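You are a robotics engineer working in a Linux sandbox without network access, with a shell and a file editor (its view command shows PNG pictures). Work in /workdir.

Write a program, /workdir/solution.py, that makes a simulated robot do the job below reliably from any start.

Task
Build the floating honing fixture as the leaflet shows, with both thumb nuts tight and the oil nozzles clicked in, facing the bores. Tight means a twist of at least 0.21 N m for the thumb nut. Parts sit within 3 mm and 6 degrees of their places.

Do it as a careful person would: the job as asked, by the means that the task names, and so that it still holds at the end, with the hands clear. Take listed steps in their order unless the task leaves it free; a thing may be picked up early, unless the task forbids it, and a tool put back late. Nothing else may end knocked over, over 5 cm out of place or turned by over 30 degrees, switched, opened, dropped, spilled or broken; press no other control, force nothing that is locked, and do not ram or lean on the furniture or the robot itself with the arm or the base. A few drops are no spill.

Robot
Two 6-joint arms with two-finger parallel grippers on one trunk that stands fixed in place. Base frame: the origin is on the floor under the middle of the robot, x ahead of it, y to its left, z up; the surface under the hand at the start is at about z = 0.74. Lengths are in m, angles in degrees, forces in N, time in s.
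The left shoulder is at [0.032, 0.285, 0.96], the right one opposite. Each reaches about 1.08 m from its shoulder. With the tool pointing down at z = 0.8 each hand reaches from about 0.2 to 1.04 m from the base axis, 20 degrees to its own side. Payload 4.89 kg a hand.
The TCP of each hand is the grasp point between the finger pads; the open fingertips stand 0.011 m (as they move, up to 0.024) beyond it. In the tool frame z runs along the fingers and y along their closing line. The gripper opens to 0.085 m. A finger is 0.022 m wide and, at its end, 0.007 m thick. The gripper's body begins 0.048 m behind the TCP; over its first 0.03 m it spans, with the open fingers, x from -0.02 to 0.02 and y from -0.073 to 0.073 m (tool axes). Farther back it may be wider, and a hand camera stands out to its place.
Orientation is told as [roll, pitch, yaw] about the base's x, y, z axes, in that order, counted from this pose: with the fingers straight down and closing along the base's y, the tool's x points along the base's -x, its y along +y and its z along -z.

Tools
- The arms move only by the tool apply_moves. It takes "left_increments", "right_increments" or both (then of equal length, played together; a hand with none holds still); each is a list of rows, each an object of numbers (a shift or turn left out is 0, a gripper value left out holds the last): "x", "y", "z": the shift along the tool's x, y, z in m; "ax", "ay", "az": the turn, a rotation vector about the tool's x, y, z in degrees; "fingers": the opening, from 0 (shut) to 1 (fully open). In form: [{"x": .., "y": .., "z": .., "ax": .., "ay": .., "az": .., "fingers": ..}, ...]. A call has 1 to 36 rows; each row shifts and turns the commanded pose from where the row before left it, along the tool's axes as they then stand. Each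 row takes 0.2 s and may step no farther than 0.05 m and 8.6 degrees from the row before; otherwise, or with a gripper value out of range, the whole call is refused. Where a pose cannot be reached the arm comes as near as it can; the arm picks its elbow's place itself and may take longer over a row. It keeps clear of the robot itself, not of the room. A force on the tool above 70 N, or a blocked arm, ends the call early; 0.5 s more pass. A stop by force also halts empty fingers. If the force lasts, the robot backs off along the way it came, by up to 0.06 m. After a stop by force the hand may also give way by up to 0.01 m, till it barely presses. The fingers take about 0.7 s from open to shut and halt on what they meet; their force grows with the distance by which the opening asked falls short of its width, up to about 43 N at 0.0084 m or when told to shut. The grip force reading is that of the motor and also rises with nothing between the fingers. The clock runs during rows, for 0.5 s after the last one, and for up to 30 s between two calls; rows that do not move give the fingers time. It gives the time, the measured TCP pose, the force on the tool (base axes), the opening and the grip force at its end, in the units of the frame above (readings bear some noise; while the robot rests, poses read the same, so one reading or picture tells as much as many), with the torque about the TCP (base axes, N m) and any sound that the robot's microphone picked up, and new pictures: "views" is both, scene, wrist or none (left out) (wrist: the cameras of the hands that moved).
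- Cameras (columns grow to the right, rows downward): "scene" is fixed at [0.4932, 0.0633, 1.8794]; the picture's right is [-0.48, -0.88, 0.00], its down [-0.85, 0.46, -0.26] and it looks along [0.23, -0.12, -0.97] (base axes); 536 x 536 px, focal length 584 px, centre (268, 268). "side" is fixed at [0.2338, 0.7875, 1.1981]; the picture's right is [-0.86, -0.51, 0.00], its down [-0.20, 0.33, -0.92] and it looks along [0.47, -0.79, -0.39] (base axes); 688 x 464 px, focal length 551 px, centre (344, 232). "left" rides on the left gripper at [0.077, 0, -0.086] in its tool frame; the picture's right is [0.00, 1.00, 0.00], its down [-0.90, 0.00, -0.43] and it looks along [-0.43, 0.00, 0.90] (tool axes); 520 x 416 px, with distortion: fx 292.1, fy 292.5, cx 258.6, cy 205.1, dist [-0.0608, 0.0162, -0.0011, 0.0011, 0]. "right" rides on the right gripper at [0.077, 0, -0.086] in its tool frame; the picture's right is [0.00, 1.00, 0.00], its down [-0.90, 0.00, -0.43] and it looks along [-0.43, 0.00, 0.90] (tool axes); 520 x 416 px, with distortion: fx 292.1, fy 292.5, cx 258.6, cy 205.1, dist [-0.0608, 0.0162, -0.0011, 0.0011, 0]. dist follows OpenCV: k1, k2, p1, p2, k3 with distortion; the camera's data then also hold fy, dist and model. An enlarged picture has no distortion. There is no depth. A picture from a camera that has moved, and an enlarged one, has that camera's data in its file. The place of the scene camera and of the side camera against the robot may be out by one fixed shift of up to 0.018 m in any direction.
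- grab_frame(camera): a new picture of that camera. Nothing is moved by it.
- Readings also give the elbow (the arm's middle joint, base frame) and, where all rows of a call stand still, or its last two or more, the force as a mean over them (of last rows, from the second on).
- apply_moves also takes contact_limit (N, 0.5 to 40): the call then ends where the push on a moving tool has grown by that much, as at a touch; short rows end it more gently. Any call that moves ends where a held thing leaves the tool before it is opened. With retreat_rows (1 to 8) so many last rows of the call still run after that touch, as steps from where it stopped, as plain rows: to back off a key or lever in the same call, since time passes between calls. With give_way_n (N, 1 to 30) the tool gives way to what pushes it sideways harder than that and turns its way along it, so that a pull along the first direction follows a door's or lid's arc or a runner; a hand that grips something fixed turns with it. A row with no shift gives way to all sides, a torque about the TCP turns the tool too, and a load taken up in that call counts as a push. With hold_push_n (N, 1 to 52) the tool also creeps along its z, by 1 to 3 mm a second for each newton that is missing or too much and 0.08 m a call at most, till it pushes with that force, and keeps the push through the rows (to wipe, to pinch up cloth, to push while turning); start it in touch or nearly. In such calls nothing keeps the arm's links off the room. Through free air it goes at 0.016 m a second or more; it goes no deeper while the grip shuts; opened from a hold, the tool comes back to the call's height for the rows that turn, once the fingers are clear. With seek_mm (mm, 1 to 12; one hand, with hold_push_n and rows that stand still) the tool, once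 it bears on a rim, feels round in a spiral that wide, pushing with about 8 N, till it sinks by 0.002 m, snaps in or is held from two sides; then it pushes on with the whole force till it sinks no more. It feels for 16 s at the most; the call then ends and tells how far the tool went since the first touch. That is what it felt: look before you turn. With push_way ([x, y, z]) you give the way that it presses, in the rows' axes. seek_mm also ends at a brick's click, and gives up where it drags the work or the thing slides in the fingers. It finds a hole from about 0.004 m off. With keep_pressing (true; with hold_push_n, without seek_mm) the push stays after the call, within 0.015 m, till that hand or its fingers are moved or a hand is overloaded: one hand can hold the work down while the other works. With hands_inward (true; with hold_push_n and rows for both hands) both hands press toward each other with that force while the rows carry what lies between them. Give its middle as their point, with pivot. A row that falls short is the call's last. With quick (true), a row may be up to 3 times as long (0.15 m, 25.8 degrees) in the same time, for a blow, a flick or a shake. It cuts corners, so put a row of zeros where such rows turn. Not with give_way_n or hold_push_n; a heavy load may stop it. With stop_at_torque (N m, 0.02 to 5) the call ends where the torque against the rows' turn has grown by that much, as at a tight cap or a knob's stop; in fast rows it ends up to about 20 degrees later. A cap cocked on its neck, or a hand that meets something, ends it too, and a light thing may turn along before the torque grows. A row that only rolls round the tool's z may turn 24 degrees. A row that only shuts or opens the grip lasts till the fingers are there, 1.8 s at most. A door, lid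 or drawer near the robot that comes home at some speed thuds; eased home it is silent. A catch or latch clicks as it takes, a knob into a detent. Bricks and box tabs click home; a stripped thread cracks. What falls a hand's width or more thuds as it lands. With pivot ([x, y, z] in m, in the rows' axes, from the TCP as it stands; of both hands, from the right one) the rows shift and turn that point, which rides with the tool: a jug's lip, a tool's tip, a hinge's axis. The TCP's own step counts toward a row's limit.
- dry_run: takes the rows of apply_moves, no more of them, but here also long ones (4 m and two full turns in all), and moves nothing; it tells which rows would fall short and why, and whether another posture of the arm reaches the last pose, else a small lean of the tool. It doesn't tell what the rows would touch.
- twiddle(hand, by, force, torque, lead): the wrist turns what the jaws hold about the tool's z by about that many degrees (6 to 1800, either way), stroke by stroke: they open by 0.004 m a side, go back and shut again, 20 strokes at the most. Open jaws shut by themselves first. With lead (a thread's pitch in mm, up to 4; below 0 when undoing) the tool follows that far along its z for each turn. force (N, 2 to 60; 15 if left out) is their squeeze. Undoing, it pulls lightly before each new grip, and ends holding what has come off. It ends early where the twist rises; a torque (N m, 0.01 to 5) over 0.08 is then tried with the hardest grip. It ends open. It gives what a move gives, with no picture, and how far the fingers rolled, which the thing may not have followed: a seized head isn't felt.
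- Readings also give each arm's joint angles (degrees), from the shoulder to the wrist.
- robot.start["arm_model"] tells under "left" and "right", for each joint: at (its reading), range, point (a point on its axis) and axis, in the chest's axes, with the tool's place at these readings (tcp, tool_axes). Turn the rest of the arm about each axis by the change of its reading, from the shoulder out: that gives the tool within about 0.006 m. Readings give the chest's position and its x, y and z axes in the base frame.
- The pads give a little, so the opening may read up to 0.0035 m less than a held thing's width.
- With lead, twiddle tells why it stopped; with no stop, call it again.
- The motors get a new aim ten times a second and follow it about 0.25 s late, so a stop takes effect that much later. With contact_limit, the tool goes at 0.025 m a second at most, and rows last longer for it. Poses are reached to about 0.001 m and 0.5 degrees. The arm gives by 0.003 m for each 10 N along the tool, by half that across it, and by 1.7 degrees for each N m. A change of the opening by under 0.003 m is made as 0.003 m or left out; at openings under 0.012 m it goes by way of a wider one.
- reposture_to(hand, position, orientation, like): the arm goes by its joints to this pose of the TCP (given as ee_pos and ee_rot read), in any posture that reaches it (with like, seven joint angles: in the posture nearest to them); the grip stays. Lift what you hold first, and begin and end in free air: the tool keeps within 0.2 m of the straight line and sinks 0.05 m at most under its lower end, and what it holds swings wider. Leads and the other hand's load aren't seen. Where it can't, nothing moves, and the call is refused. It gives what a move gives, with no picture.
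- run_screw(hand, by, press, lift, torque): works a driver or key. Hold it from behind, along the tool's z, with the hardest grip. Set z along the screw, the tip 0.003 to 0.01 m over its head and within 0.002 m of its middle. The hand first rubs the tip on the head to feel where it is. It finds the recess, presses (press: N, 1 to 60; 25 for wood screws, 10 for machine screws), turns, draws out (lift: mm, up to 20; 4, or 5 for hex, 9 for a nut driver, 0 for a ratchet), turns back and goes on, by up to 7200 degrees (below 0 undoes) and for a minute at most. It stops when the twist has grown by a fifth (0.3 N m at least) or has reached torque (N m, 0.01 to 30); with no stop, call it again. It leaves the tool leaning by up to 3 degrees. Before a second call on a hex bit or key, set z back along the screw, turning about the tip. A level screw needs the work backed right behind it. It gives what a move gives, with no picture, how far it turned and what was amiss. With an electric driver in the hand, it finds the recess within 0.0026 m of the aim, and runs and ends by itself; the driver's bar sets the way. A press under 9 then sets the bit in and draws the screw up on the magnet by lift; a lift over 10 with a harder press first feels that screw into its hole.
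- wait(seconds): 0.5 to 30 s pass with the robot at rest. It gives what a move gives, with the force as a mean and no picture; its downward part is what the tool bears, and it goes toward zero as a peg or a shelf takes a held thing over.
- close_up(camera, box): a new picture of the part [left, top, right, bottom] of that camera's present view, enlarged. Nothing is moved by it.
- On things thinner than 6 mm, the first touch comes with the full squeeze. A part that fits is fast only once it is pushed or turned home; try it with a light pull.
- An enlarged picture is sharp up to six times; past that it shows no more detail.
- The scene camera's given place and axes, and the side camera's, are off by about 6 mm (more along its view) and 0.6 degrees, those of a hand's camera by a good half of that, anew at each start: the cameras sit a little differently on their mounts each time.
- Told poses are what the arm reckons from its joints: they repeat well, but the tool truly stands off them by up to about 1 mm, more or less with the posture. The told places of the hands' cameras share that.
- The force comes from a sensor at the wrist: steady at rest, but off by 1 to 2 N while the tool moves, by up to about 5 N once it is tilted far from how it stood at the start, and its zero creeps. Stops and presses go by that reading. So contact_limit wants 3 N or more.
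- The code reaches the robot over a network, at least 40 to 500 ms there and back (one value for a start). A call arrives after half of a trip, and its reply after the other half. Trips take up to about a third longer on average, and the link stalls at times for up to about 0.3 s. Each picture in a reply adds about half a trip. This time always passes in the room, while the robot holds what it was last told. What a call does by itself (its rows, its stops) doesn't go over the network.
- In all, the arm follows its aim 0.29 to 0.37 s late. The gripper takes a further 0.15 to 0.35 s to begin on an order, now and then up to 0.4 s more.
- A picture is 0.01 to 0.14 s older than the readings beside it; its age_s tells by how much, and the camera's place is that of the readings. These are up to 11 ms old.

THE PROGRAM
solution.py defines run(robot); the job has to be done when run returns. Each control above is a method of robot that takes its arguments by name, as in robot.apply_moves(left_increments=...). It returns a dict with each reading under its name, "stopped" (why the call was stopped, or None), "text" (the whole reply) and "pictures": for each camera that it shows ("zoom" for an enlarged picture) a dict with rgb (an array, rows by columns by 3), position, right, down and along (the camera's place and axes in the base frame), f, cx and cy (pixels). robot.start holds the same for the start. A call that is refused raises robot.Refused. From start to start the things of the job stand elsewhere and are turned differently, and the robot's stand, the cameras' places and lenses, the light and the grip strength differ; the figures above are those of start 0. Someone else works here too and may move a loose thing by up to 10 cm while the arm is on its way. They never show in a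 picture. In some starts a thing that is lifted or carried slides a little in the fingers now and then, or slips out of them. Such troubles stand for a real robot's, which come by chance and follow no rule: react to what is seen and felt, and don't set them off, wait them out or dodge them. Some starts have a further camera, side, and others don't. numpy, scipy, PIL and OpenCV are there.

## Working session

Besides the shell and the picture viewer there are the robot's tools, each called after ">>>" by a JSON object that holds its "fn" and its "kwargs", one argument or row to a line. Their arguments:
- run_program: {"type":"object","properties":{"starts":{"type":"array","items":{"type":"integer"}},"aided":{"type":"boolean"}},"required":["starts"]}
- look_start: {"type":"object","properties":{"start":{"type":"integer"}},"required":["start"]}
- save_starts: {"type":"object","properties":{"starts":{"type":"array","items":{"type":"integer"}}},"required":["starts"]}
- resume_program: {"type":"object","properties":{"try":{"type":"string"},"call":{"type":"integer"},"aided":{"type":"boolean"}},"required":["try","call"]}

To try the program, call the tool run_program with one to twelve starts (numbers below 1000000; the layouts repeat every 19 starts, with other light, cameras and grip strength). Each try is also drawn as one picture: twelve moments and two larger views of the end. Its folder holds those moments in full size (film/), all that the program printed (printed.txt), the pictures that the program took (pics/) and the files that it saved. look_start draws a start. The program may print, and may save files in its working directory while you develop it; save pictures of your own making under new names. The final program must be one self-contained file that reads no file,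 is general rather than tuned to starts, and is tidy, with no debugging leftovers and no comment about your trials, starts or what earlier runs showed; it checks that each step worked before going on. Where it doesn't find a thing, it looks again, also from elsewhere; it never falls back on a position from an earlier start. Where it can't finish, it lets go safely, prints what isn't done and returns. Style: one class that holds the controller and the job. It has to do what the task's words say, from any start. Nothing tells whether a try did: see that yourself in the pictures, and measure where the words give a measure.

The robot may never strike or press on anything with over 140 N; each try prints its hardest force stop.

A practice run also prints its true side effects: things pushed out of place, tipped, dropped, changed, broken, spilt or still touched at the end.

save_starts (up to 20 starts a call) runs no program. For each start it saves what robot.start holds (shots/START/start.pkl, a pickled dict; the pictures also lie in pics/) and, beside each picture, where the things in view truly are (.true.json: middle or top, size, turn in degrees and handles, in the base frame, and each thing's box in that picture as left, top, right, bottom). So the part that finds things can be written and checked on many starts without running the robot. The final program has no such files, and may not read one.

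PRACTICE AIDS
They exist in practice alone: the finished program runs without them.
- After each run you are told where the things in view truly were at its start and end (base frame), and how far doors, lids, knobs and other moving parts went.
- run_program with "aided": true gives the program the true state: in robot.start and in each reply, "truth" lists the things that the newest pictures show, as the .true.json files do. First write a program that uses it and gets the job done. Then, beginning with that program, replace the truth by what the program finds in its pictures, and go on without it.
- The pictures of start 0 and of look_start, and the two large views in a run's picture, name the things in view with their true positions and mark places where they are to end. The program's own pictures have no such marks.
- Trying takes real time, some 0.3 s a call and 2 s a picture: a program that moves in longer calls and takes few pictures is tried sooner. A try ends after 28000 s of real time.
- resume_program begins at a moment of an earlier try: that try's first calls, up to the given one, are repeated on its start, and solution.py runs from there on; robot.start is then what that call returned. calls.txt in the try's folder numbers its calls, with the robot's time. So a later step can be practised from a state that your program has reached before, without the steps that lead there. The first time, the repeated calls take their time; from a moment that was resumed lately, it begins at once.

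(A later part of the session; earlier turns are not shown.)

>>> {"fn": "run_program", "kwargs": {
  "starts": [245,246,247,248,249,250,251,252,253,254,255,256]
}}

```text
start 245: the program ran to its end; ended at 1439 s after 554 calls; force stops 0; side effects: none; picture: runs/044_start245/film.png
truly, at the start (base frame, m): bronze guide sleeve middle [0.945, 0.296, 0.749], turned 86.0 degrees; brass float ring middle [0.864, 0.073, 0.748], turned 80.0 degrees; black nest middle [0.865, 0.369, 0.749], turned 58.0 degrees; raw bushing middle [0.753, -0.015, 0.75], turned -7.0 degrees; spacer sleeve middle [0.845, -0.36, 0.761], turned 84.0 degrees; bronze guide sleeve middle [1.058, 0.339, 0.749], turned 123.0 degrees; brass float ring middle [0.7, 0.079, 0.748], turned -145.0 degrees; black nest middle [0.92, 0.168, 0.749], turned 120.0 degrees; raw bushing middle [0.973, -0.103, 0.75], turned -88.0 degrees; spacer sleeve middle [0.931, -0.517, 0.761], turned 128.0 degrees; blue clamp bridge middle [1.102, 0.216, 0.746], turned -61.0 degrees; thumb nut middle [0.762, -0.266, 0.75], turned 143.0 degrees; oil nozzle middle [0.663, -0.305, 0.745], turned 10.0 degrees; thumb nut middle [0.861, -0.445, 0.75], turned 109.0 degrees; oil nozzle middle [0.695, -0.096, 0.745], turned 130.0 degrees
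truly, at the end (base frame, m): bronze guide sleeve middle [0.86, -0.137, 0.757], turned 115.0 degrees; brass float ring middle [0.86, -0.063, 0.768], turned 90.0 degrees; black nest middle [0.86, -0.137, 0.781], turned 0.0 degrees; raw bushing middle [0.86, -0.137, 0.792], turned -7.0 degrees; spacer sleeve middle [0.86, -0.192, 0.781], turned 39.0 degrees; bronze guide sleeve middle [0.86, -0.063, 0.757], turned 94.0 degrees; brass float ring middle [0.86, -0.137, 0.768], turned -90.0 degrees; black nest middle [0.86, -0.063, 0.781], turned -180.0 degrees; raw bushing middle [0.86, -0.064, 0.792], turned -88.0 degrees; spacer sleeve middle [0.86, -0.008, 0.781], turned 143.0 degrees; blue clamp bridge middle [0.86, -0.099, 0.809], turned -90.0 degrees; thumb nut middle [0.86, -0.192, 0.825], turned 141.0 degrees; oil nozzle middle [0.899, -0.062, 0.796], turned -90.0 degrees; thumb nut middle [0.86, -0.008, 0.825], turned 99.0 degrees; oil nozzle middle [0.899, -0.137, 0.796], turned -90.0 degrees
Mishap: the right hand has missed the guide sleeve.
The fixture is built.

start 246: the program ran to its end; ended at 1161 s after 452 calls; force stops 0; side effects: none; picture: runs/044_start246/film.png
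truly, at the start (base frame, m): bronze guide sleeve middle [0.688, 0.193, 0.749], turned 85.0 degrees; brass float ring middle [0.982, -0.057, 0.748], turned 89.0 degrees; black nest middle [0.898, 0.37, 0.749], turned 100.0 degrees; raw bushing middle [1.007, -0.332, 0.75], turned -76.0 degrees; spacer sleeve middle [0.769, 0.087, 0.761], turned -53.0 degrees; bronze guide sleeve middle [0.744, 0.021, 0.749], turned 95.0 degrees; brass float ring middle [0.903, 0.154, 0.748], turned -146.0 degrees; black nest middle [0.659, 0.341, 0.749], turned -119.0 degrees; raw bushing middle [0.889, -0.351, 0.75], turned 108.0 degrees; spacer sleeve middle [0.895, -0.122, 0.761], turned -157.0 degrees; blue clamp bridge middle [0.912, 0.143, 0.762], turned -32.0 degrees; thumb nut middle [0.743, -0.113, 0.75], turned 70.0 degrees; oil nozzle middle [0.676, -0.218, 0.745], turned 81.0 degrees; thumb nut middle [0.671, -0.371, 0.75], turned -41.0 degrees; oil nozzle middle [0.945, -0.444, 0.745], turned 117.0 degrees
truly, at the end (base frame, m): bronze guide sleeve middle [0.81, -0.013, 0.757], turned 39.0 degrees; brass float ring middle [0.81, -0.087, 0.768], turned 90.0 degrees; black nest middle [0.81, -0.087, 0.781], turned -180.0 degrees; raw bushing middle [0.811, -0.012, 0.792], turned -76.0 degrees; spacer sleeve middle [0.81, 0.042, 0.781], turned -82.0 degrees; bronze guide sleeve middle [0.81, -0.087, 0.757], turned 156.0 degrees; brass float ring middle [0.81, -0.013, 0.768], turned -90.0 degrees; black nest middle [0.811, -0.013, 0.781], turned 180.0 degrees; raw bushing middle [0.81, -0.086, 0.792], turned 108.0 degrees; spacer sleeve middle [0.81, -0.141, 0.781], turned -127.0 degrees; blue clamp bridge middle [0.81, -0.05, 0.809], turned -90.0 degrees; thumb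 nut middle [0.81, 0.042, 0.825], turned 65.0 degrees; oil nozzle middle [0.849, -0.086, 0.796], turned -89.0 degrees; thumb nut middle [0.81, -0.142, 0.825], turned -50.0 degrees; oil nozzle middle [0.849, -0.013, 0.797], turned -91.0 degrees
The fixture is built.

start 247: the program ran to its end; ended at 1358 s after 490 calls; force stops 0; side effects: none; picture: runs/044_start247/film.png
truly, at the start (base frame, m): bronze guide sleeve middle [0.854, 0.096, 0.749], turned -132.0 degrees; brass float ring middle [0.663, 0.122, 0.748], turned -61.0 degrees; black nest middle [0.627, 0.392, 0.749], turned -46.0 degrees; raw bushing middle [0.69, -0.112, 0.75], turned 105.0 degrees; spacer sleeve middle [0.624, -0.235, 0.761], turned 49.0 degrees; bronze guide sleeve middle [1.057, 0.23, 0.749], turned 77.0 degrees; brass float ring middle [0.868, 0.218, 0.748], turned -90.0 degrees; black nest middle [0.949, -0.029, 0.749], turned -132.0 degrees; raw bushing middle [0.913, -0.116, 0.75], turned -87.0 degrees; spacer sleeve middle [0.659, -0.417, 0.761], turned -121.0 degrees; blue clamp bridge middle [0.894, 0.303, 0.756], turned 176.0 degrees; thumb nut middle [0.845, -0.211, 0.75], turned -140.0 degrees; oil nozzle middle [0.704, -0.305, 0.745], turned 70.0 degrees; thumb nut middle [0.879, -0.36, 0.75], turned 1.0 degrees; oil nozzle middle [0.958, -0.201, 0.745], turned 71.0 degrees
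truly, at the end (base frame, m): bronze guide sleeve middle [0.81, -0.013, 0.757], turned -132.0 degrees; brass float ring middle [0.81, -0.087, 0.768], turned -90.0 degrees; black nest middle [0.81, -0.013, 0.781], turned 0.0 degrees; raw bushing middle [0.81, -0.087, 0.792], turned 105.0 degrees; spacer sleeve middle [0.811, 0.042, 0.781], turned 49.0 degrees; bronze guide sleeve middle [0.81, -0.086, 0.757], turned 51.0 degrees; brass float ring middle [0.81, -0.013, 0.768], turned -90.0 degrees; black nest middle [0.81, -0.087, 0.781], turned 180.0 degrees; raw bushing middle [0.81, -0.013, 0.792], turned -87.0 degrees; spacer sleeve middle [0.81, -0.142, 0.781], turned -151.0 degrees; blue clamp bridge middle [0.81, -0.05, 0.809], turned 90.0 degrees; thumb nut middle [0.81, 0.042, 0.825], turned -144.0 degrees; oil nozzle middle [0.85, -0.013, 0.796], turned -90.0 degrees; thumb nut middle [0.81, -0.142, 0.825], turned -6.0 degrees; oil nozzle middle [0.849, -0.086, 0.796], turned -89.0 degrees
Mishap: the guide sleeve has slipped out of the right hand.
The fixture is built.

start 248: the program ran to its end; ended at 1321 s after 506 calls; force stops 0; side effects: none; picture: runs/044_start248/film.png
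truly, at the start (base frame, m): bronze guide sleeve middle [0.701, 0.05, 0.749], turned 12.0 degrees; brass float ring middle [0.647, 0.158, 0.748], turned 60.0 degrees; black nest middle [0.693, 0.36, 0.749], turned -175.0 degrees; raw bushing middle [0.942, -0.101, 0.75], turned -26.0 degrees; spacer sleeve middle [1.006, -0.157, 0.761], turned 155.0 degrees; bronze guide sleeve middle [0.709, -0.033, 0.749], turned -77.0 degrees; brass float ring middle [0.901, 0.145, 0.748], turned -96.0 degrees; black nest middle [0.841, 0.374, 0.749], turned -101.0 degrees; raw bushing middle [0.788, -0.2, 0.75], turned -177.0 degrees; spacer sleeve middle [0.818, -0.491, 0.761], turned 164.0 degrees; blue clamp bridge middle [0.954, 0.346, 0.756], turned -73.0 degrees; thumb nut middle [0.637, -0.301, 0.75], turned 119.0 degrees; oil nozzle middle [0.84, -0.28, 0.745], turned 77.0 degrees; thumb nut middle [0.742, -0.445, 0.75], turned 70.0 degrees; oil nozzle middle [0.921, 0.003, 0.745], turned 116.0 degrees
truly, at the end (base frame, m): bronze guide sleeve middle [0.81, -0.087, 0.757], turned 41.0 degrees; brass float ring middle [0.81, -0.087, 0.768], turned 90.0 degrees; black nest middle [0.81, -0.013, 0.781], turned -180.0 degrees; raw bushing middle [0.811, -0.013, 0.792], turned 3.0 degrees; spacer sleeve middle [0.81, 0.042, 0.781], turned -175.0 degrees; bronze guide sleeve middle [0.81, -0.013, 0.757], turned -31.0 degrees; brass float ring middle [0.81, -0.013, 0.768], turned -90.0 degrees; black nest middle [0.81, -0.087, 0.781], turned 0.0 degrees; raw bushing middle [0.81, -0.086, 0.792], turned -177.0 degrees; spacer sleeve middle [0.81, -0.142, 0.781], turned 134.0 degrees; blue clamp bridge middle [0.811, -0.049, 0.809], turned -90.0 degrees; thumb nut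 middle [0.81, -0.142, 0.825], turned 112.0 degrees; oil nozzle middle [0.849, -0.013, 0.796], turned -90.0 degrees; thumb nut middle [0.81, 0.042, 0.825], turned 43.0 degrees; oil nozzle middle [0.849, -0.087, 0.796], turned -90.0 degrees
Mishap: the float ring has slipped out of the left hand.
Mishap: the right hand has missed the bushing.
The fixture is built.

start 249: the program ran to its end; ended at 1494 s after 597 calls; force stops 1, the hardest at 70 N; side effects: none; picture: runs/044_start249/film.png
truly, at the start (base frame, m): bronze guide sleeve middle [0.946, 0.173, 0.749], turned 140.0 degrees; brass float ring middle [0.808, 0.476, 0.748], turned 29.0 degrees; black nest middle [0.54, 0.326, 0.749], turned 102.0 degrees; raw bushing middle [0.706, 0.188, 0.75], turned 115.0 degrees; spacer sleeve middle [0.743, 0.034, 0.761], turned 145.0 degrees; bronze guide sleeve middle [0.7, 0.093, 0.749], turned 156.0 degrees; brass float ring middle [1.068, 0.369, 0.748], turned -21.0 degrees; black nest middle [0.859, 0.404, 0.749], turned 105.0 degrees; raw bushing middle [0.884, 0.292, 0.75], turned -168.0 degrees; spacer sleeve middle [0.918, -0.343, 0.761], turned -114.0 degrees; blue clamp bridge middle [0.77, 0.405, 0.755], turned -106.0 degrees; thumb nut middle [0.719, -0.261, 0.75], turned 19.0 degrees; oil nozzle middle [0.754, -0.132, 0.745], turned 146.0 degrees; thumb nut middle [0.848, -0.134, 0.75], turned -166.0 degrees; oil nozzle middle [0.639, -0.2, 0.745], turned -83.0 degrees
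truly, at the end (base frame, m): bronze guide sleeve middle [0.81, 0.063, 0.757], turned 60.0 degrees; brass float ring middle [0.81, 0.137, 0.768], turned -90.0 degrees; black nest middle [0.81, 0.137, 0.781], turned -180.0 degrees; raw bushing middle [0.81, 0.138, 0.792], turned 112.0 degrees; spacer sleeve middle [0.809, 0.192, 0.781], turned 130.0 degrees; bronze guide sleeve middle [0.81, 0.137, 0.757], turned 111.0 degrees; brass float ring middle [0.81, 0.063, 0.768], turned -90.0 degrees; black nest middle [0.81, 0.063, 0.781], turned -180.0 degrees; raw bushing middle [0.811, 0.063, 0.792], turned -168.0 degrees; spacer sleeve middle [0.81, 0.007, 0.781], turned -114.0 degrees; blue clamp bridge middle [0.81, 0.101, 0.809], turned -90.0 degrees; thumb nut middle [0.81, 0.008, 0.825], turned 13.0 degrees; oil nozzle middle [0.849, 0.063, 0.796], turned -90.0 degrees; thumb nut middle [0.81, 0.192, 0.825], turned 78.0 degrees; oil nozzle middle [0.851, 0.137, 0.797], turned -90.0 degrees
Mishap: the left hand has missed the guide sleeve.
Mishap: the bridge has slipped out of the left hand.
Mishap: the bushing has slipped out of the left hand.
Mishap: the thumb nut is not where it was seen.
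Mishap: the nozzle has slipped out of the right hand.
The fixture is built.

start 250: the program ran to its end; ended at 1170 s after 477 calls; force stops 0; side effects: none; picture: runs/044_start250/film.png
truly, at the start (base frame, m): bronze guide sleeve middle [0.663, 0.139, 0.749], turned -151.0 degrees; brass float ring middle [0.866, 0.466, 0.748], turned -125.0 degrees; black nest middle [0.567, 0.173, 0.749], turned -160.0 degrees; raw bushing middle [1.02, -0.225, 0.75], turned -78.0 degrees; spacer sleeve middle [0.762, -0.294, 0.761], turned -109.0 degrees; bronze guide sleeve middle [0.724, 0.457, 0.749], turned 134.0 degrees; brass float ring middle [0.741, 0.267, 0.748], turned 36.0 degrees; black nest middle [1.102, 0.371, 0.749], turned 149.0 degrees; raw bushing middle [0.824, -0.055, 0.75], turned 146.0 degrees; spacer sleeve middle [0.715, -0.039, 0.761], turned -159.0 degrees; blue clamp bridge middle [0.954, 0.041, 0.746], turned 88.0 degrees; thumb nut middle [0.74, 0.054, 0.75], turned -113.0 degrees; oil nozzle middle [0.829, -0.187, 0.745], turned 101.0 degrees; thumb nut middle [0.632, -0.014, 0.75], turned -104.0 degrees; oil nozzle middle [0.652, -0.2, 0.745], turned -111.0 degrees
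truly, at the end (base frame, m): bronze guide sleeve middle [0.81, 0.063, 0.757], turned 164.0 degrees; brass float ring middle [0.81, 0.137, 0.768], turned -90.0 degrees; black nest middle [0.81, 0.137, 0.781], turned -180.0 degrees; raw bushing middle [0.809, 0.063, 0.792], turned -77.0 degrees; spacer sleeve middle [0.81, 0.008, 0.781], turned -60.0 degrees; bronze guide sleeve middle [0.81, 0.137, 0.757], turned 179.0 degrees; brass float ring middle [0.81, 0.063, 0.768], turned 90.0 degrees; black nest middle [0.81, 0.063, 0.781], turned 0.0 degrees; raw bushing middle [0.811, 0.137, 0.792], turned 145.0 degrees; spacer sleeve middle [0.81, 0.192, 0.781], turned -173.0 degrees; blue clamp bridge middle [0.81, 0.099, 0.809], turned 90.0 degrees; thumb nut middle [0.81, 0.192, 0.825], turned -129.0 degrees; oil nozzle middle [0.849, 0.137, 0.796], turned -90.0 degrees; thumb nut middle [0.81, 0.008, 0.825], turned -109.0 degrees; oil nozzle middle [0.849, 0.063, 0.796], turned -90.0 degrees
Mishap: the bridge has slipped out of the left hand.
The fixture is built.

start 251: the program ran to its end; ended at 1508 s after 532 calls; force stops 0; side effects: none; picture: runs/044_start251/film.png
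truly, at the start (base frame, m): bronze guide sleeve middle [0.563, 0.272, 0.749], turned -30.0 degrees; brass float ring middle [0.734, 0.21, 0.748], turned 147.0 degrees; black nest middle [0.92, 0.215, 0.749], turned -79.0 degrees; raw bushing middle [0.64, 0.097, 0.75], turned 168.0 degrees; spacer sleeve middle [0.782, -0.209, 0.761], turned -29.0 degrees; bronze guide sleeve middle [0.905, 0.129, 0.749], turned 8.0 degrees; brass float ring middle [1.049, 0.34, 0.748], turned -100.0 degrees; black nest middle [0.76, 0.382, 0.749], turned 3.0 degrees; raw bushing middle [0.967, 0.06, 0.75], turned 159.0 degrees; spacer sleeve middle [0.668, -0.292, 0.761], turned 8.0 degrees; blue clamp bridge middle [0.867, 0.35, 0.746], turned 87.0 degrees; thumb nut middle [0.72, 0.045, 0.75], turned -167.0 degrees; oil nozzle middle [0.848, 0.146, 0.765], turned 118.0 degrees; thumb nut middle [0.77, -0.294, 0.75], turned 95.0 degrees; oil nozzle middle [0.975, -0.244, 0.749], turned -20.0 degrees
truly, at the end (base frame, m): bronze guide sleeve middle [0.81, 0.137, 0.757], turned -90.0 degrees; brass float ring middle [0.81, 0.137, 0.768], turned 90.0 degrees; black nest middle [0.811, 0.063, 0.781], turned 0.0 degrees; raw bushing middle [0.81, 0.137, 0.792], turned 168.0 degrees; spacer sleeve middle [0.81, 0.009, 0.781], turned -28.0 degrees; bronze guide sleeve middle [0.81, 0.063, 0.757], turned -37.0 degrees; brass float ring middle [0.81, 0.063, 0.768], turned 90.0 degrees; black nest middle [0.81, 0.137, 0.781], turned -1.0 degrees; raw bushing middle [0.811, 0.062, 0.792], turned 159.0 degrees; spacer sleeve middle [0.81, 0.192, 0.781], turned 151.0 degrees; blue clamp bridge middle [0.811, 0.099, 0.809], turned 90.0 degrees; thumb nut middle [0.81, 0.192, 0.825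], turned -166.0 degrees; oil nozzle middle [0.85, 0.137, 0.796], turned -91.0 degrees; thumb nut middle [0.81, 0.008, 0.825], turned 92.0 degrees; oil nozzle middle [0.85, 0.063, 0.796], turned -90.0 degrees
Mishap: the spacer has slipped out of the right hand.
Mishap: the spacer has slipped out of the left hand.
The fixture is built.

start 252: the program ran to its end; ended at 1409 s after 555 calls; force stops 0; side effects: none; picture: runs/044_start252/film.png
truly, at the start (base frame, m): bronze guide sleeve middle [0.858, 0.244, 0.749], turned -154.0 degrees; brass float ring middle [0.801, 0.539, 0.748], turned -33.0 degrees; black nest middle [0.945, 0.161, 0.749], turned 91.0 degrees; raw bushing middle [0.947, -0.314, 0.75], turned -25.0 degrees; spacer sleeve middle [0.611, -0.024, 0.761], turned -70.0 degrees; bronze guide sleeve middle [0.917, 0.028, 0.749], turned -16.0 degrees; brass float ring middle [1.116, 0.383, 0.748], turned -117.0 degrees; black nest middle [0.616, 0.324, 0.749], turned 44.0 degrees; raw bushing middle [0.716, 0.163, 0.75], turned 65.0 degrees; spacer sleeve middle [0.814, -0.237, 0.761], turned -127.0 degrees; blue clamp bridge middle [0.933, 0.391, 0.757], turned 30.0 degrees; thumb nut middle [0.878, -0.07, 0.75], turned -94.0 degrees; oil nozzle middle [0.641, 0.132, 0.745], turned 24.0 degrees; thumb nut middle [0.834, -0.319, 0.75], turned -68.0 degrees; oil nozzle middle [0.824, -0.381, 0.745], turned 112.0 degrees
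truly, at the end (base frame, m): bronze guide sleeve middle [0.81, 0.137, 0.757], turned -155.0 degrees; brass float ring middle [0.81, 0.137, 0.768], turned -90.0 degrees; black nest middle [0.81, 0.063, 0.781], turned 0.0 degrees; raw bushing middle [0.811, 0.063, 0.792], turned -24.0 degrees; spacer sleeve middle [0.81, 0.192, 0.781], turned -85.0 degrees; bronze guide sleeve middle [0.81, 0.063, 0.757], turned -47.0 degrees; brass float ring middle [0.81, 0.063, 0.768], turned 90.0 degrees; black nest middle [0.81, 0.137, 0.781], turned 0.0 degrees; raw bushing middle [0.81, 0.137, 0.792], turned 65.0 degrees; spacer sleeve middle [0.809, 0.008, 0.781], turned -81.0 degrees; blue clamp bridge middle [0.811, 0.1, 0.809], turned 90.0 degrees; thumb nut middle [0.81, 0.192, 0.825], turned 135.0 degrees; oil nozzle middle [0.848, 0.063, 0.796], turned -90.0 degrees; thumb nut middle [0.81, 0.008, 0.825], turned -76.0 degrees; oil nozzle middle [0.849, 0.136, 0.796], turned -91.0 degrees
Mishap: the guide sleeve has slipped out of the left hand.
Mishap: the left hand did not get through: stopped in row 1 (left hand): the held thing left the tool; the commanded pose is now the measured one.
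Mishap: the nest has slipped out of the left hand.
Mishap: the nozzle has slipped out of the right hand.
The fixture is built.

start 253: the program ran to its end; ended at 1185 s after 465 calls; force stops 0; side effects: none; picture: runs/044_start253/film.png
truly, at the start (base frame, m): bronze guide sleeve middle [0.765, -0.047, 0.749], turned 53.0 degrees; brass float ring middle [0.691, 0.13, 0.748], turned 177.0 degrees; black nest middle [0.861, 0.37, 0.749], turned 169.0 degrees; raw bushing middle [0.649, -0.259, 0.75], turned -36.0 degrees; spacer sleeve middle [0.971, 0.097, 0.761], turned 105.0 degrees; bronze guide sleeve middle [0.967, -0.062, 0.749], turned -167.0 degrees; brass float ring middle [0.826, 0.251, 0.748], turned -112.0 degrees; black nest middle [0.883, 0.479, 0.749], turned 17.0 degrees; raw bushing middle [0.746, -0.259, 0.75], turned 115.0 degrees; spacer sleeve middle [0.96, -0.426, 0.761], turned 59.0 degrees; blue clamp bridge middle [0.778, 0.212, 0.762], turned -148.0 degrees; thumb nut middle [0.852, -0.253, 0.75], turned -126.0 degrees; oil nozzle middle [0.929, -0.139, 0.745], turned 79.0 degrees; thumb nut middle [0.672, -0.125, 0.75], turned 117.0 degrees; oil nozzle middle [0.862, -0.354, 0.745], turned 0.0 degrees
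truly, at the end (base frame, m): bronze guide sleeve middle [0.86, 0.088, 0.757], turned 23.0 degrees; brass float ring middle [0.86, 0.087, 0.768], turned -90.0 degrees; black nest middle [0.86, 0.087, 0.781], turned -180.0 degrees; raw bushing middle [0.86, 0.088, 0.792], turned -37.0 degrees; spacer sleeve middle [0.86, 0.143, 0.781], turned 28.0 degrees; bronze guide sleeve middle [0.86, 0.013, 0.757], turned 147.0 degrees; brass float ring middle [0.86, 0.013, 0.768], turned -90.0 degrees; black nest middle [0.86, 0.014, 0.781], turned 0.0 degrees; raw bushing middle [0.86, 0.014, 0.792], turned 40.0 degrees; spacer sleeve middle [0.859, -0.042, 0.781], turned 29.0 degrees; blue clamp bridge middle [0.86, 0.051, 0.809], turned -90.0 degrees; thumb nut middle [0.86, -0.042, 0.825], turned -120.0 degrees; oil nozzle middle [0.899, 0.013, 0.796], turned -91.0 degrees; thumb nut middle [0.86, 0.142, 0.825], turned 122.0 degrees; oil nozzle middle [0.899, 0.087, 0.796], turned -90.0 degrees
The fixture is built.

start 254: the program ran to its end; ended at 1484 s after 552 calls; force stops 0; side effects: none; picture: runs/044_start254/film.png
truly, at the start (base frame, m): bronze guide sleeve middle [0.847, 0.282, 0.749], turned -95.0 degrees; brass float ring middle [0.624, 0.174, 0.748], turned 67.0 degrees; black nest middle [0.628, 0.312, 0.749], turned -109.0 degrees; raw bushing middle [0.909, 0.121, 0.75], turned -55.0 degrees; spacer sleeve middle [0.95, 0.012, 0.761], turned -176.0 degrees; bronze guide sleeve middle [0.783, 0.551, 0.749], turned -178.0 degrees; brass float ring middle [0.738, 0.377, 0.748], turned 59.0 degrees; black nest middle [0.901, 0.513, 0.749], turned 78.0 degrees; raw bushing middle [0.719, 0.029, 0.75], turned 100.0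 degrees; spacer sleeve middle [1.023, 0.094, 0.761], turned -136.0 degrees; blue clamp bridge middle [0.923, 0.401, 0.757], turned 13.0 degrees; thumb nut middle [0.8, -0.137, 0.75], turned -136.0 degrees; oil nozzle middle [0.752, -0.327, 0.745], turned -141.0 degrees; thumb nut middle [0.892, -0.156, 0.75], turned 37.0 degrees; oil nozzle middle [1.013, -0.305, 0.745], turned -125.0 degrees
truly, at the end (base frame, m): bronze guide sleeve middle [0.81, 0.137, 0.757], turned -155.0 degrees; brass float ring middle [0.81, 0.063, 0.768], turned 90.0 degrees; black nest middle [0.81, 0.137, 0.781], turned 180.0 degrees; raw bushing middle [0.81, 0.063, 0.792], turned -54.0 degrees; spacer sleeve middle [0.811, 0.192, 0.781], turned -178.0 degrees; bronze guide sleeve middle [0.81, 0.063, 0.757], turned -133.0 degrees; brass float ring middle [0.81, 0.137, 0.768], turned 90.0 degrees; black nest middle [0.81, 0.062, 0.781], turned -180.0 degrees; raw bushing middle [0.811, 0.137, 0.792], turned 100.0 degrees; spacer sleeve middle [0.81, 0.008, 0.781], turned 165.0 degrees; blue clamp bridge middle [0.811, 0.1, 0.809], turned 90.0 degrees; thumb nut middle [0.81, 0.008, 0.825], turned -168.0 degrees; oil nozzle middle [0.849, 0.063, 0.796], turned -90.0 degrees; thumb nut middle [0.81, 0.192, 0.825], turned 28.0 degrees; oil nozzle middle [0.85, 0.137, 0.797], turned -90.0 degrees
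Mishap: the float ring has slipped out of the left hand.
Mishap: the nozzle has slipped out of the left hand.
The fixture is built.

start 255: the program ran to its end; ended at 1286 s after 450 calls; force stops 0; side effects: none; picture: runs/044_start255/film.png
truly, at the start (base frame, m): bronze guide sleeve middle [0.739, -0.131, 0.749], turned 171.0 degrees; brass float ring middle [0.73, 0.158, 0.748], turned 97.0 degrees; black nest middle [0.686, 0.02, 0.749], turned -107.0 degrees; raw bushing middle [0.918, 0.05, 0.75], turned -170.0 degrees; spacer sleeve middle [0.858, -0.156, 0.761], turned 25.0 degrees; bronze guide sleeve middle [0.927, 0.126, 0.749], turned 126.0 degrees; brass float ring middle [0.784, 0.459, 0.748], turned -29.0 degrees; black nest middle [0.94, 0.421, 0.749], turned -120.0 degrees; raw bushing middle [1.035, -0.302, 0.75], turned 144.0 degrees; spacer sleeve middle [0.728, -0.456, 0.761], turned -141.0 degrees; blue clamp bridge middle [0.756, 0.275, 0.746], turned 28.0 degrees; thumb nut middle [0.759, -0.348, 0.75], turned -157.0 degrees; oil nozzle middle [0.625, -0.157, 0.745], turned 36.0 degrees; thumb nut middle [0.757, -0.266, 0.75], turned 92.0 degrees; oil nozzle middle [0.852, -0.321, 0.745], turned 106.0 degrees
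truly, at the end (base frame, m): bronze guide sleeve middle [0.81, -0.037, 0.757], turned -144.0 degrees; brass float ring middle [0.81, 0.037, 0.768], turned 90.0 degrees; black nest middle [0.81, 0.037, 0.781], turned 180.0 degrees; raw bushing middle [0.81, 0.037, 0.792], turned -171.0 degrees; spacer sleeve middle [0.81, 0.093, 0.781], turned 11.0 degrees; bronze guide sleeve middle [0.81, 0.037, 0.757], turned 111.0 degrees; brass float ring middle [0.81, -0.037, 0.768], turned -90.0 degrees; black nest middle [0.81, -0.037, 0.781], turned 180.0 degrees; raw bushing middle [0.81, -0.037, 0.792], turned 143.0 degrees; spacer sleeve middle [0.81, -0.092, 0.781], turned -171.0 degrees; blue clamp bridge middle [0.81, 0.001, 0.809], turned 90.0 degrees; thumb nut middle [0.81, 0.092, 0.825], turned -164.0 degrees; oil nozzle middle [0.849, -0.037, 0.796], turned -90.0 degrees; thumb nut middle [0.81, -0.092, 0.825], turned 96.0 degrees; oil nozzle middle [0.849, 0.037, 0.796], turned -90.0 degrees
Mishap: the fingers met something beside the bridge.
The fixture is built.

start 256: the program ran to its end; ended at 1492 s after 539 calls; force stops 0; side effects: none; picture: runs/044_start256/film.png
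truly, at the start (base frame, m): bronze guide sleeve middle [0.569, 0.149, 0.749], turned 25.0 degrees; brass float ring middle [0.69, 0.472, 0.748], turned 103.0 degrees; black nest middle [0.713, 0.383, 0.749], turned 104.0 degrees; raw bushing middle [0.678, 0.026, 0.75], turned -49.0 degrees; spacer sleeve middle [0.709, -0.446, 0.761], turned 60.0 degrees; bronze guide sleeve middle [0.942, -0.097, 0.749], turned 161.0 degrees; brass float ring middle [0.951, 0.083, 0.748], turned -49.0 degrees; black nest middle [0.864, 0.286, 0.749], turned 131.0 degrees; raw bushing middle [0.657, -0.179, 0.75], turned 159.0 degrees; spacer sleeve middle [0.613, -0.288, 0.761], turned 42.0 degrees; blue clamp bridge middle [0.812, 0.274, 0.746], turned 114.0 degrees; thumb nut middle [0.905, -0.348, 0.75], turned 86.0 degrees; oil nozzle middle [0.879, -0.22, 0.745], turned 148.0 degrees; thumb nut middle [0.797, -0.197, 0.75], turned -99.0 degrees; oil nozzle middle [1.024, -0.259, 0.745], turned 48.0 degrees
truly, at the end (base frame, m): bronze guide sleeve middle [0.81, -0.037, 0.757], turned 39.0 degrees; brass float ring middle [0.81, 0.037, 0.768], turned 90.0 degrees; black nest middle [0.811, 0.037, 0.781], turned -180.0 degrees; raw bushing middle [0.81, -0.036, 0.792], turned -50.0 degrees; spacer sleeve middle [0.81, 0.092, 0.781], turned -15.0 degrees; bronze guide sleeve middle [0.81, 0.037, 0.757], turned -155.0 degrees; brass float ring middle [0.81, -0.037, 0.768], turned -90.0 degrees; black nest middle [0.81, -0.037, 0.781], turned 180.0 degrees; raw bushing middle [0.811, 0.037, 0.792], turned 159.0 degrees; spacer sleeve middle [0.81, -0.093, 0.781], turned 87.0 degrees; blue clamp bridge middle [0.809, 0.0, 0.809], turned 90.0 degrees; thumb nut middle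 [0.81, 0.092, 0.825], turned 71.0 degrees; oil nozzle middle [0.849, 0.037, 0.796], turned -90.0 degrees; thumb nut middle [0.81, -0.092, 0.825], turned -107.0 degrees; oil nozzle middle [0.849, -0.037, 0.796], turned -91.0 degrees
Mishap: the bridge has slipped out of the left hand.
Mishap: the thumb nut has slipped out of the right hand.
Mishap: the nozzle has slipped out of the right hand.
The fixture is built.
```

View /workdir/runs/044_start249/film.png

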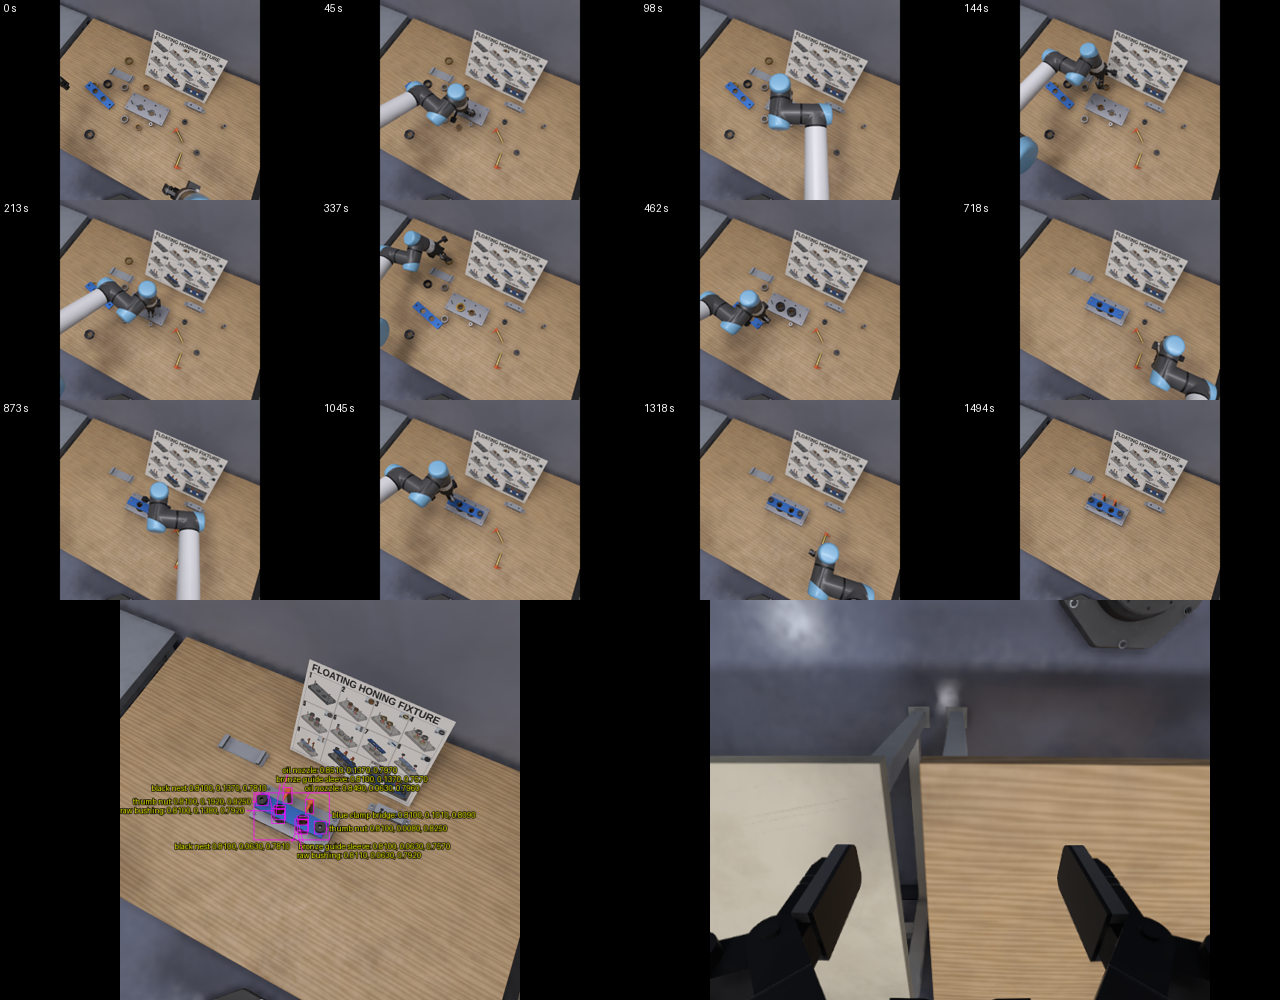

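>>> {"fn": "run_program", "kwargs": {
  "starts": [257,258,259,260,261,262,263]
}}

```text
start 257: the program ran to its end; ended at 1534 s after 521 calls; force stops 0; side effects: none; picture: runs/045_start257/film.png
truly, at the start (base frame, m): bronze guide sleeve middle [0.98, -0.007, 0.749], turned -123.0 degrees; brass float ring middle [0.62, 0.19, 0.748], turned -31.0 degrees; black nest middle [0.788, 0.326, 0.749], turned -59.0 degrees; raw bushing middle [0.752, -0.235, 0.75], turned 38.0 degrees; spacer sleeve middle [0.824, -0.158, 0.761], turned 70.0 degrees; bronze guide sleeve middle [0.694, -0.094, 0.749], turned 4.0 degrees; brass float ring middle [0.896, 0.327, 0.748], turned 66.0 degrees; black nest middle [0.961, 0.425, 0.749], turned -40.0 degrees; raw bushing middle [1.065, -0.303, 0.75], turned -132.0 degrees; spacer sleeve middle [0.762, -0.135, 0.761], turned -166.0 degrees; blue clamp bridge middle [0.638, 0.171, 0.759], turned -28.0 degrees; thumb nut middle [0.892, -0.417, 0.75], turned -92.0 degrees; oil nozzle middle [0.729, -0.008, 0.745], turned -9.0 degrees; thumb nut middle [0.93, -0.36, 0.75], turned 5.0 degrees; oil nozzle middle [0.883, -0.27, 0.745], turned 44.0 degrees
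truly, at the end (base frame, m): bronze guide sleeve middle [0.81, 0.037, 0.757], turned -124.0 degrees; brass float ring middle [0.81, -0.037, 0.768], turned -90.0 degrees; black nest middle [0.81, 0.037, 0.781], turned 0.0 degrees; raw bushing middle [0.809, -0.037, 0.792], turned 38.0 degrees; spacer sleeve middle [0.81, 0.092, 0.781], turned 36.0 degrees; bronze guide sleeve middle [0.81, -0.037, 0.757], turned 50.0 degrees; brass float ring middle [0.81, 0.037, 0.768], turned 90.0 degrees; black nest middle [0.81, -0.037, 0.781], turned 0.0 degrees; raw bushing middle [0.81, 0.037, 0.792], turned -72.0 degrees; spacer sleeve middle [0.81, -0.093, 0.781], turned -121.0 degrees; blue clamp bridge middle [0.81, -0.001, 0.809], turned -90.0 degrees; thumb nut middle [0.81, -0.092, 0.825], turned -99.0 degrees; oil nozzle middle [0.849, -0.037, 0.796], turned -90.0 degrees; thumb nut middle [0.81, 0.092, 0.825], turned -4.0 degrees; oil nozzle middle [0.849, 0.037, 0.796], turned -91.0 degrees
The fixture is built.

start 258: the program ran to its end; ended at 1339 s after 504 calls; force stops 0; side effects: none; picture: runs/045_start258/film.png
truly, at the start (base frame, m): bronze guide sleeve middle [0.842, 0.305, 0.749], turned -71.0 degrees; brass float ring middle [0.815, 0.227, 0.748], turned 8.0 degrees; black nest middle [0.714, 0.38, 0.749], turned 94.0 degrees; raw bushing middle [0.69, -0.042, 0.75], turned -124.0 degrees; spacer sleeve middle [0.74, -0.36, 0.761], turned 50.0 degrees; bronze guide sleeve middle [0.908, 0.121, 0.749], turned -2.0 degrees; brass float ring middle [0.62, 0.115, 0.748], turned 180.0 degrees; black nest middle [0.87, 0.44, 0.749], turned 144.0 degrees; raw bushing middle [0.631, -0.367, 0.75], turned 65.0 degrees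; spacer sleeve middle [1.007, -0.153, 0.761], turned -177.0 degrees; blue clamp bridge middle [0.654, 0.135, 0.756], turned -8.0 degrees; thumb nut middle [0.995, -0.089, 0.75], turned -148.0 degrees; oil nozzle middle [0.799, -0.241, 0.745], turned -43.0 degrees; thumb nut middle [0.887, -0.466, 0.75], turned 46.0 degrees; oil nozzle middle [0.911, -0.103, 0.745], turned -4.0 degrees
truly, at the end (base frame, m): bronze guide sleeve middle [0.81, 0.037, 0.757], turned -131.0 degrees; brass float ring middle [0.81, 0.036, 0.768], turned 90.0 degrees; black nest middle [0.809, 0.037, 0.781], turned -180.0 degrees; raw bushing middle [0.809, 0.037, 0.792], turned -124.0 degrees; spacer sleeve middle [0.81, -0.093, 0.781], turned 50.0 degrees; bronze guide sleeve middle [0.81, -0.037, 0.757], turned -47.0 degrees; brass float ring middle [0.81, -0.037, 0.768], turned 90.0 degrees; black nest middle [0.811, -0.037, 0.781], turned -180.0 degrees; raw bushing middle [0.811, -0.036, 0.792], turned 63.0 degrees; spacer sleeve middle [0.81, 0.092, 0.781], turned -148.0 degrees; blue clamp bridge middle [0.811, 0.0, 0.809], turned 90.0 degrees; thumb nut middle [0.81, 0.092, 0.825], turned -157.0 degrees; oil nozzle middle [0.85, 0.036, 0.796], turned -90.0 degrees; thumb nut middle [0.81, -0.092, 0.825], turned 51.0 degrees; oil nozzle middle [0.849, -0.037, 0.796], turned -90.0 degrees
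Mishap: the right hand has missed the bushing.
The fixture is built.

start 259: the program ran to its end; ended at 1473 s after 536 calls; force stops 0; side effects: none; picture: runs/045_start259/film.png
truly, at the start (base frame, m): bronze guide sleeve middle [0.802, 0.421, 0.749], turned 131.0 degrees; brass float ring middle [0.733, 0.115, 0.748], turned 130.0 degrees; black nest middle [0.641, 0.098, 0.749], turned 45.0 degrees; raw bushing middle [0.908, -0.074, 0.75], turned 76.0 degrees; spacer sleeve middle [0.74, -0.202, 0.761], turned 73.0 degrees; bronze guide sleeve middle [0.822, 0.29, 0.749], turned -135.0 degrees; brass float ring middle [0.922, 0.047, 0.748], turned 122.0 degrees; black nest middle [0.697, 0.377, 0.749], turned 155.0 degrees; raw bushing middle [0.627, -0.047, 0.75], turned 108.0 degrees; spacer sleeve middle [0.884, -0.295, 0.761], turned -91.0 degrees; blue clamp bridge middle [0.987, 0.426, 0.756], turned -156.0 degrees; thumb nut middle [1.055, -0.237, 0.75], turned 96.0 degrees; oil nozzle middle [0.722, 0.044, 0.745], turned 172.0 degrees; thumb nut middle [0.734, -0.088, 0.75], turned -136.0 degrees; oil nozzle middle [0.989, -0.042, 0.745], turned 121.0 degrees
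truly, at the end (base frame, m): bronze guide sleeve middle [0.81, 0.087, 0.757], turned 176.0 degrees; brass float ring middle [0.81, 0.087, 0.768], turned 90.0 degrees; black nest middle [0.81, 0.087, 0.781], turned 0.0 degrees; raw bushing middle [0.81, 0.014, 0.792], turned 76.0 degrees; spacer sleeve middle [0.81, -0.041, 0.781], turned 73.0 degrees; bronze guide sleeve middle [0.81, 0.013, 0.757], turned -135.0 degrees; brass float ring middle [0.81, 0.013, 0.768], turned 90.0 degrees; black nest middle [0.81, 0.013, 0.781], turned 180.0 degrees; raw bushing middle [0.81, 0.087, 0.792], turned 109.0 degrees; spacer sleeve middle [0.811, 0.142, 0.781], turned -155.0 degrees; blue clamp bridge middle [0.81, 0.05, 0.809], turned 90.0 degrees; thumb nut middle [0.81, -0.042, 0.825], turned 149.0 degrees; oil nozzle middle [0.849, 0.087, 0.796], turned -90.0 degrees; thumb nut middle [0.81, 0.142, 0.825], turned -144.0 degrees; oil nozzle middle [0.848, 0.013, 0.796], turned -91.0 degrees
Mishap: the left hand has missed the guide sleeve.
Mishap: the spacer has slipped out of the left hand.
The fixture is built.

start 260: the program ran to its end; ended at 1235 s after 426 calls; force stops 0; side effects: none; picture: runs/045_start260/film.png
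truly, at the start (base frame, m): bronze guide sleeve middle [0.724, -0.105, 0.749], turned 29.0 degrees; brass float ring middle [0.934, 0.004, 0.748], turned -64.0 degrees; black nest middle [0.626, 0.283, 0.749], turned 72.0 degrees; raw bushing middle [0.712, -0.402, 0.75], turned -54.0 degrees; spacer sleeve middle [0.845, -0.529, 0.761], turned 102.0 degrees; bronze guide sleeve middle [0.97, -0.116, 0.749], turned 154.0 degrees; brass float ring middle [0.826, 0.406, 0.748], turned 146.0 degrees; black nest middle [0.766, 0.097, 0.749], turned 55.0 degrees; raw bushing middle [0.87, -0.47, 0.75], turned 31.0 degrees; spacer sleeve middle [0.89, -0.211, 0.761], turned -146.0 degrees; blue clamp bridge middle [0.967, 0.124, 0.762], turned -90.0 degrees; thumb nut middle [0.786, -0.546, 0.75], turned 70.0 degrees; oil nozzle middle [0.632, -0.209, 0.745], turned -104.0 degrees; thumb nut middle [0.81, -0.336, 0.75], turned 116.0 degrees; oil nozzle middle [0.949, -0.231, 0.745], turned 14.0 degrees
truly, at the end (base frame, m): bronze guide sleeve middle [0.81, -0.137, 0.757], turned 74.0 degrees; brass float ring middle [0.81, -0.137, 0.768], turned -90.0 degrees; black nest middle [0.81, -0.063, 0.781], turned 0.0 degrees; raw bushing middle [0.81, -0.063, 0.792], turned -53.0 degrees; spacer sleeve middle [0.81, -0.191, 0.781], turned 72.0 degrees; bronze guide sleeve middle [0.81, -0.063, 0.757], turned -160.0 degrees; brass float ring middle [0.81, -0.063, 0.768], turned 90.0 degrees; black nest middle [0.81, -0.137, 0.781], turned 0.0 degrees; raw bushing middle [0.81, -0.137, 0.792], turned 31.0 degrees; spacer sleeve middle [0.81, -0.007, 0.781], turned -101.0 degrees; blue clamp bridge middle [0.81, -0.1, 0.809], turned -90.0 degrees; thumb nut middle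 [0.81, -0.008, 0.825], turned 62.0 degrees; oil nozzle middle [0.849, -0.137, 0.796], turned -89.0 degrees; thumb nut middle [0.81, -0.192, 0.825], turned 112.0 degrees; oil nozzle middle [0.849, -0.062, 0.796], turned -89.0 degrees
The fixture is built.

start 261: the program ran to its end; ended at 1196 s after 457 calls; force stops 0; side effects: none; picture: runs/045_start261/film.png
truly, at the start (base frame, m): bronze guide sleeve middle [0.687, 0.477, 0.749], turned -61.0 degrees; brass float ring middle [0.662, 0.331, 0.748], turned 34.0 degrees; black nest middle [0.691, 0.124, 0.749], turned 81.0 degrees; raw bushing middle [0.981, 0.035, 0.75], turned -166.0 degrees; spacer sleeve middle [0.876, -0.222, 0.761], turned -153.0 degrees; bronze guide sleeve middle [0.907, 0.058, 0.749], turned -68.0 degrees; brass float ring middle [0.922, 0.13, 0.748], turned 169.0 degrees; black nest middle [1.015, 0.225, 0.749], turned 177.0 degrees; raw bushing middle [0.715, 0.008, 0.75], turned 66.0 degrees; spacer sleeve middle [0.82, -0.164, 0.761], turned -159.0 degrees; blue clamp bridge middle [0.914, 0.411, 0.746], turned -13.0 degrees; thumb nut middle [0.986, -0.11, 0.75], turned -121.0 degrees; oil nozzle middle [0.711, -0.087, 0.745], turned 156.0 degrees; thumb nut middle [0.697, -0.249, 0.75], turned 152.0 degrees; oil nozzle middle [0.947, -0.447, 0.745], turned -100.0 degrees
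truly, at the end (base frame, m): bronze guide sleeve middle [0.81, 0.037, 0.757], turned -16.0 degrees; brass float ring middle [0.81, 0.037, 0.768], turned -90.0 degrees; black nest middle [0.81, -0.037, 0.781], turned 0.0 degrees; raw bushing middle [0.81, 0.037, 0.792], turned 163.0 degrees; spacer sleeve middle [0.811, 0.092, 0.781], turned -170.0 degrees; bronze guide sleeve middle [0.81, -0.037, 0.757], turned -113.0 degrees; brass float ring middle [0.81, -0.037, 0.768], turned 90.0 degrees; black nest middle [0.81, 0.037, 0.781], turned -180.0 degrees; raw bushing middle [0.811, -0.037, 0.792], turned 66.0 degrees; spacer sleeve middle [0.81, -0.093, 0.781], turned -129.0 degrees; blue clamp bridge middle [0.81, -0.001, 0.809], turned -90.0 degrees; thumb nut middle [0.81, 0.092, 0.825], turned -127.0 degrees; oil nozzle middle [0.849, 0.037, 0.797], turned -89.0 degrees; thumb nut middle [0.81, -0.092, 0.825], turned 145.0 degrees; oil nozzle middle [0.849, -0.037, 0.796], turned -89.0 degrees
The fixture is built.

start 262: the program ran to its end; ended at 1219 s after 469 calls; force stops 0; side effects: none; picture: runs/045_start262/film.png
truly, at the start (base frame, m): bronze guide sleeve middle [0.747, 0.165, 0.749], turned 6.0 degrees; brass float ring middle [0.916, -0.009, 0.748], turned 147.0 degrees; black nest middle [0.665, 0.038, 0.749], turned 106.0 degrees; raw bushing middle [0.857, -0.167, 0.75], turned 100.0 degrees; spacer sleeve middle [0.712, -0.304, 0.761], turned 167.0 degrees; bronze guide sleeve middle [0.753, 0.478, 0.749], turned -60.0 degrees; brass float ring middle [0.808, 0.288, 0.748], turned -18.0 degrees; black nest middle [0.697, 0.35, 0.749], turned -173.0 degrees; raw bushing middle [0.758, -0.218, 0.75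], turned 80.0 degrees; spacer sleeve middle [0.779, -0.287, 0.761], turned 47.0 degrees; blue clamp bridge middle [0.783, 0.407, 0.752], turned -102.0 degrees; thumb nut middle [0.684, -0.044, 0.75], turned -79.0 degrees; oil nozzle middle [0.738, 0.011, 0.754], turned 164.0 degrees; thumb nut middle [0.707, -0.114, 0.75], turned 179.0 degrees; oil nozzle middle [0.848, -0.432, 0.745], turned 84.0 degrees
truly, at the end (base frame, m): bronze guide sleeve middle [0.81, 0.037, 0.757], turned -39.0 degrees; brass float ring middle [0.81, -0.037, 0.768], turned 90.0 degrees; black nest middle [0.81, -0.037, 0.781], turned 180.0 degrees; raw bushing middle [0.81, 0.037, 0.792], turned 100.0 degrees; spacer sleeve middle [0.81, 0.092, 0.781], turned 76.0 degrees; bronze guide sleeve middle [0.81, -0.037, 0.757], turned -106.0 degrees; brass float ring middle [0.81, 0.037, 0.768], turned -90.0 degrees; black nest middle [0.81, 0.037, 0.781], turned 180.0 degrees; raw bushing middle [0.81, -0.037, 0.792], turned 81.0 degrees; spacer sleeve middle [0.81, -0.092, 0.781], turned 92.0 degrees; blue clamp bridge middle [0.811, 0.0, 0.809], turned -90.0 degrees; thumb nut middle [0.81, 0.092, 0.825], turned -91.0 degrees; oil nozzle middle [0.849, -0.037, 0.796], turned -90.0 degrees; thumb nut middle [0.81, -0.092, 0.825], turned 171.0 degrees; oil nozzle middle [0.849, 0.036, 0.796], turned -90.0 degrees
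The fixture is built.

start 263: the program ran to its end; ended at 1222 s after 490 calls; force stops 0; side effects: none; picture: runs/045_start263/film.png
truly, at the start (base frame, m): bronze guide sleeve middle [0.575, 0.322, 0.749], turned -151.0 degrees; brass float ring middle [0.901, 0.427, 0.748], turned 16.0 degrees; black nest middle [0.604, 0.234, 0.749], turned -89.0 degrees; raw bushing middle [0.824, -0.314, 0.75], turned -82.0 degrees; spacer sleeve middle [0.889, -0.45, 0.761], turned 93.0 degrees; bronze guide sleeve middle [0.688, 0.071, 0.749], turned 18.0 degrees; brass float ring middle [0.796, 0.211, 0.748], turned 114.0 degrees; black nest middle [1.012, 0.385, 0.749], turned -120.0 degrees; raw bushing middle [0.754, -0.185, 0.75], turned -102.0 degrees; spacer sleeve middle [0.996, -0.363, 0.761], turned 42.0 degrees; blue clamp bridge middle [0.9, 0.196, 0.746], turned 102.0 degrees; thumb nut middle [0.715, -0.367, 0.75], turned -48.0 degrees; oil nozzle middle [0.939, -0.098, 0.745], turned 16.0 degrees; thumb nut middle [0.856, -0.154, 0.75], turned -53.0 degrees; oil nozzle middle [0.983, -0.306, 0.745], turned 128.0 degrees
truly, at the end (base frame, m): bronze guide sleeve middle [0.81, 0.037, 0.757], turned 149.0 degrees; brass float ring middle [0.81, -0.038, 0.768], turned -90.0 degrees; black nest middle [0.81, 0.037, 0.781], turned 0.0 degrees; raw bushing middle [0.81, -0.037, 0.792], turned -82.0 degrees; spacer sleeve middle [0.809, -0.092, 0.781], turned 62.0 degrees; bronze guide sleeve middle [0.81, -0.037, 0.757], turned 49.0 degrees; brass float ring middle [0.81, 0.037, 0.768], turned 90.0 degrees; black nest middle [0.81, -0.038, 0.781], turned 180.0 degrees; raw bushing middle [0.81, 0.037, 0.792], turned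 -102.0 degrees; spacer sleeve middle [0.81, 0.093, 0.781], turned 89.0 degrees; blue clamp bridge middle [0.809, -0.001, 0.809], turned 90.0 degrees; thumb nut middle [0.81, -0.092, 0.825], turned -52.0 degrees; oil nozzle middle [0.848, -0.037, 0.796], turned -90.0 degrees; thumb nut middle [0.81, 0.092, 0.825], turned -53.0 degrees; oil nozzle middle [0.849, 0.037, 0.796], turned -90.0 degrees
The fixture is built.
```

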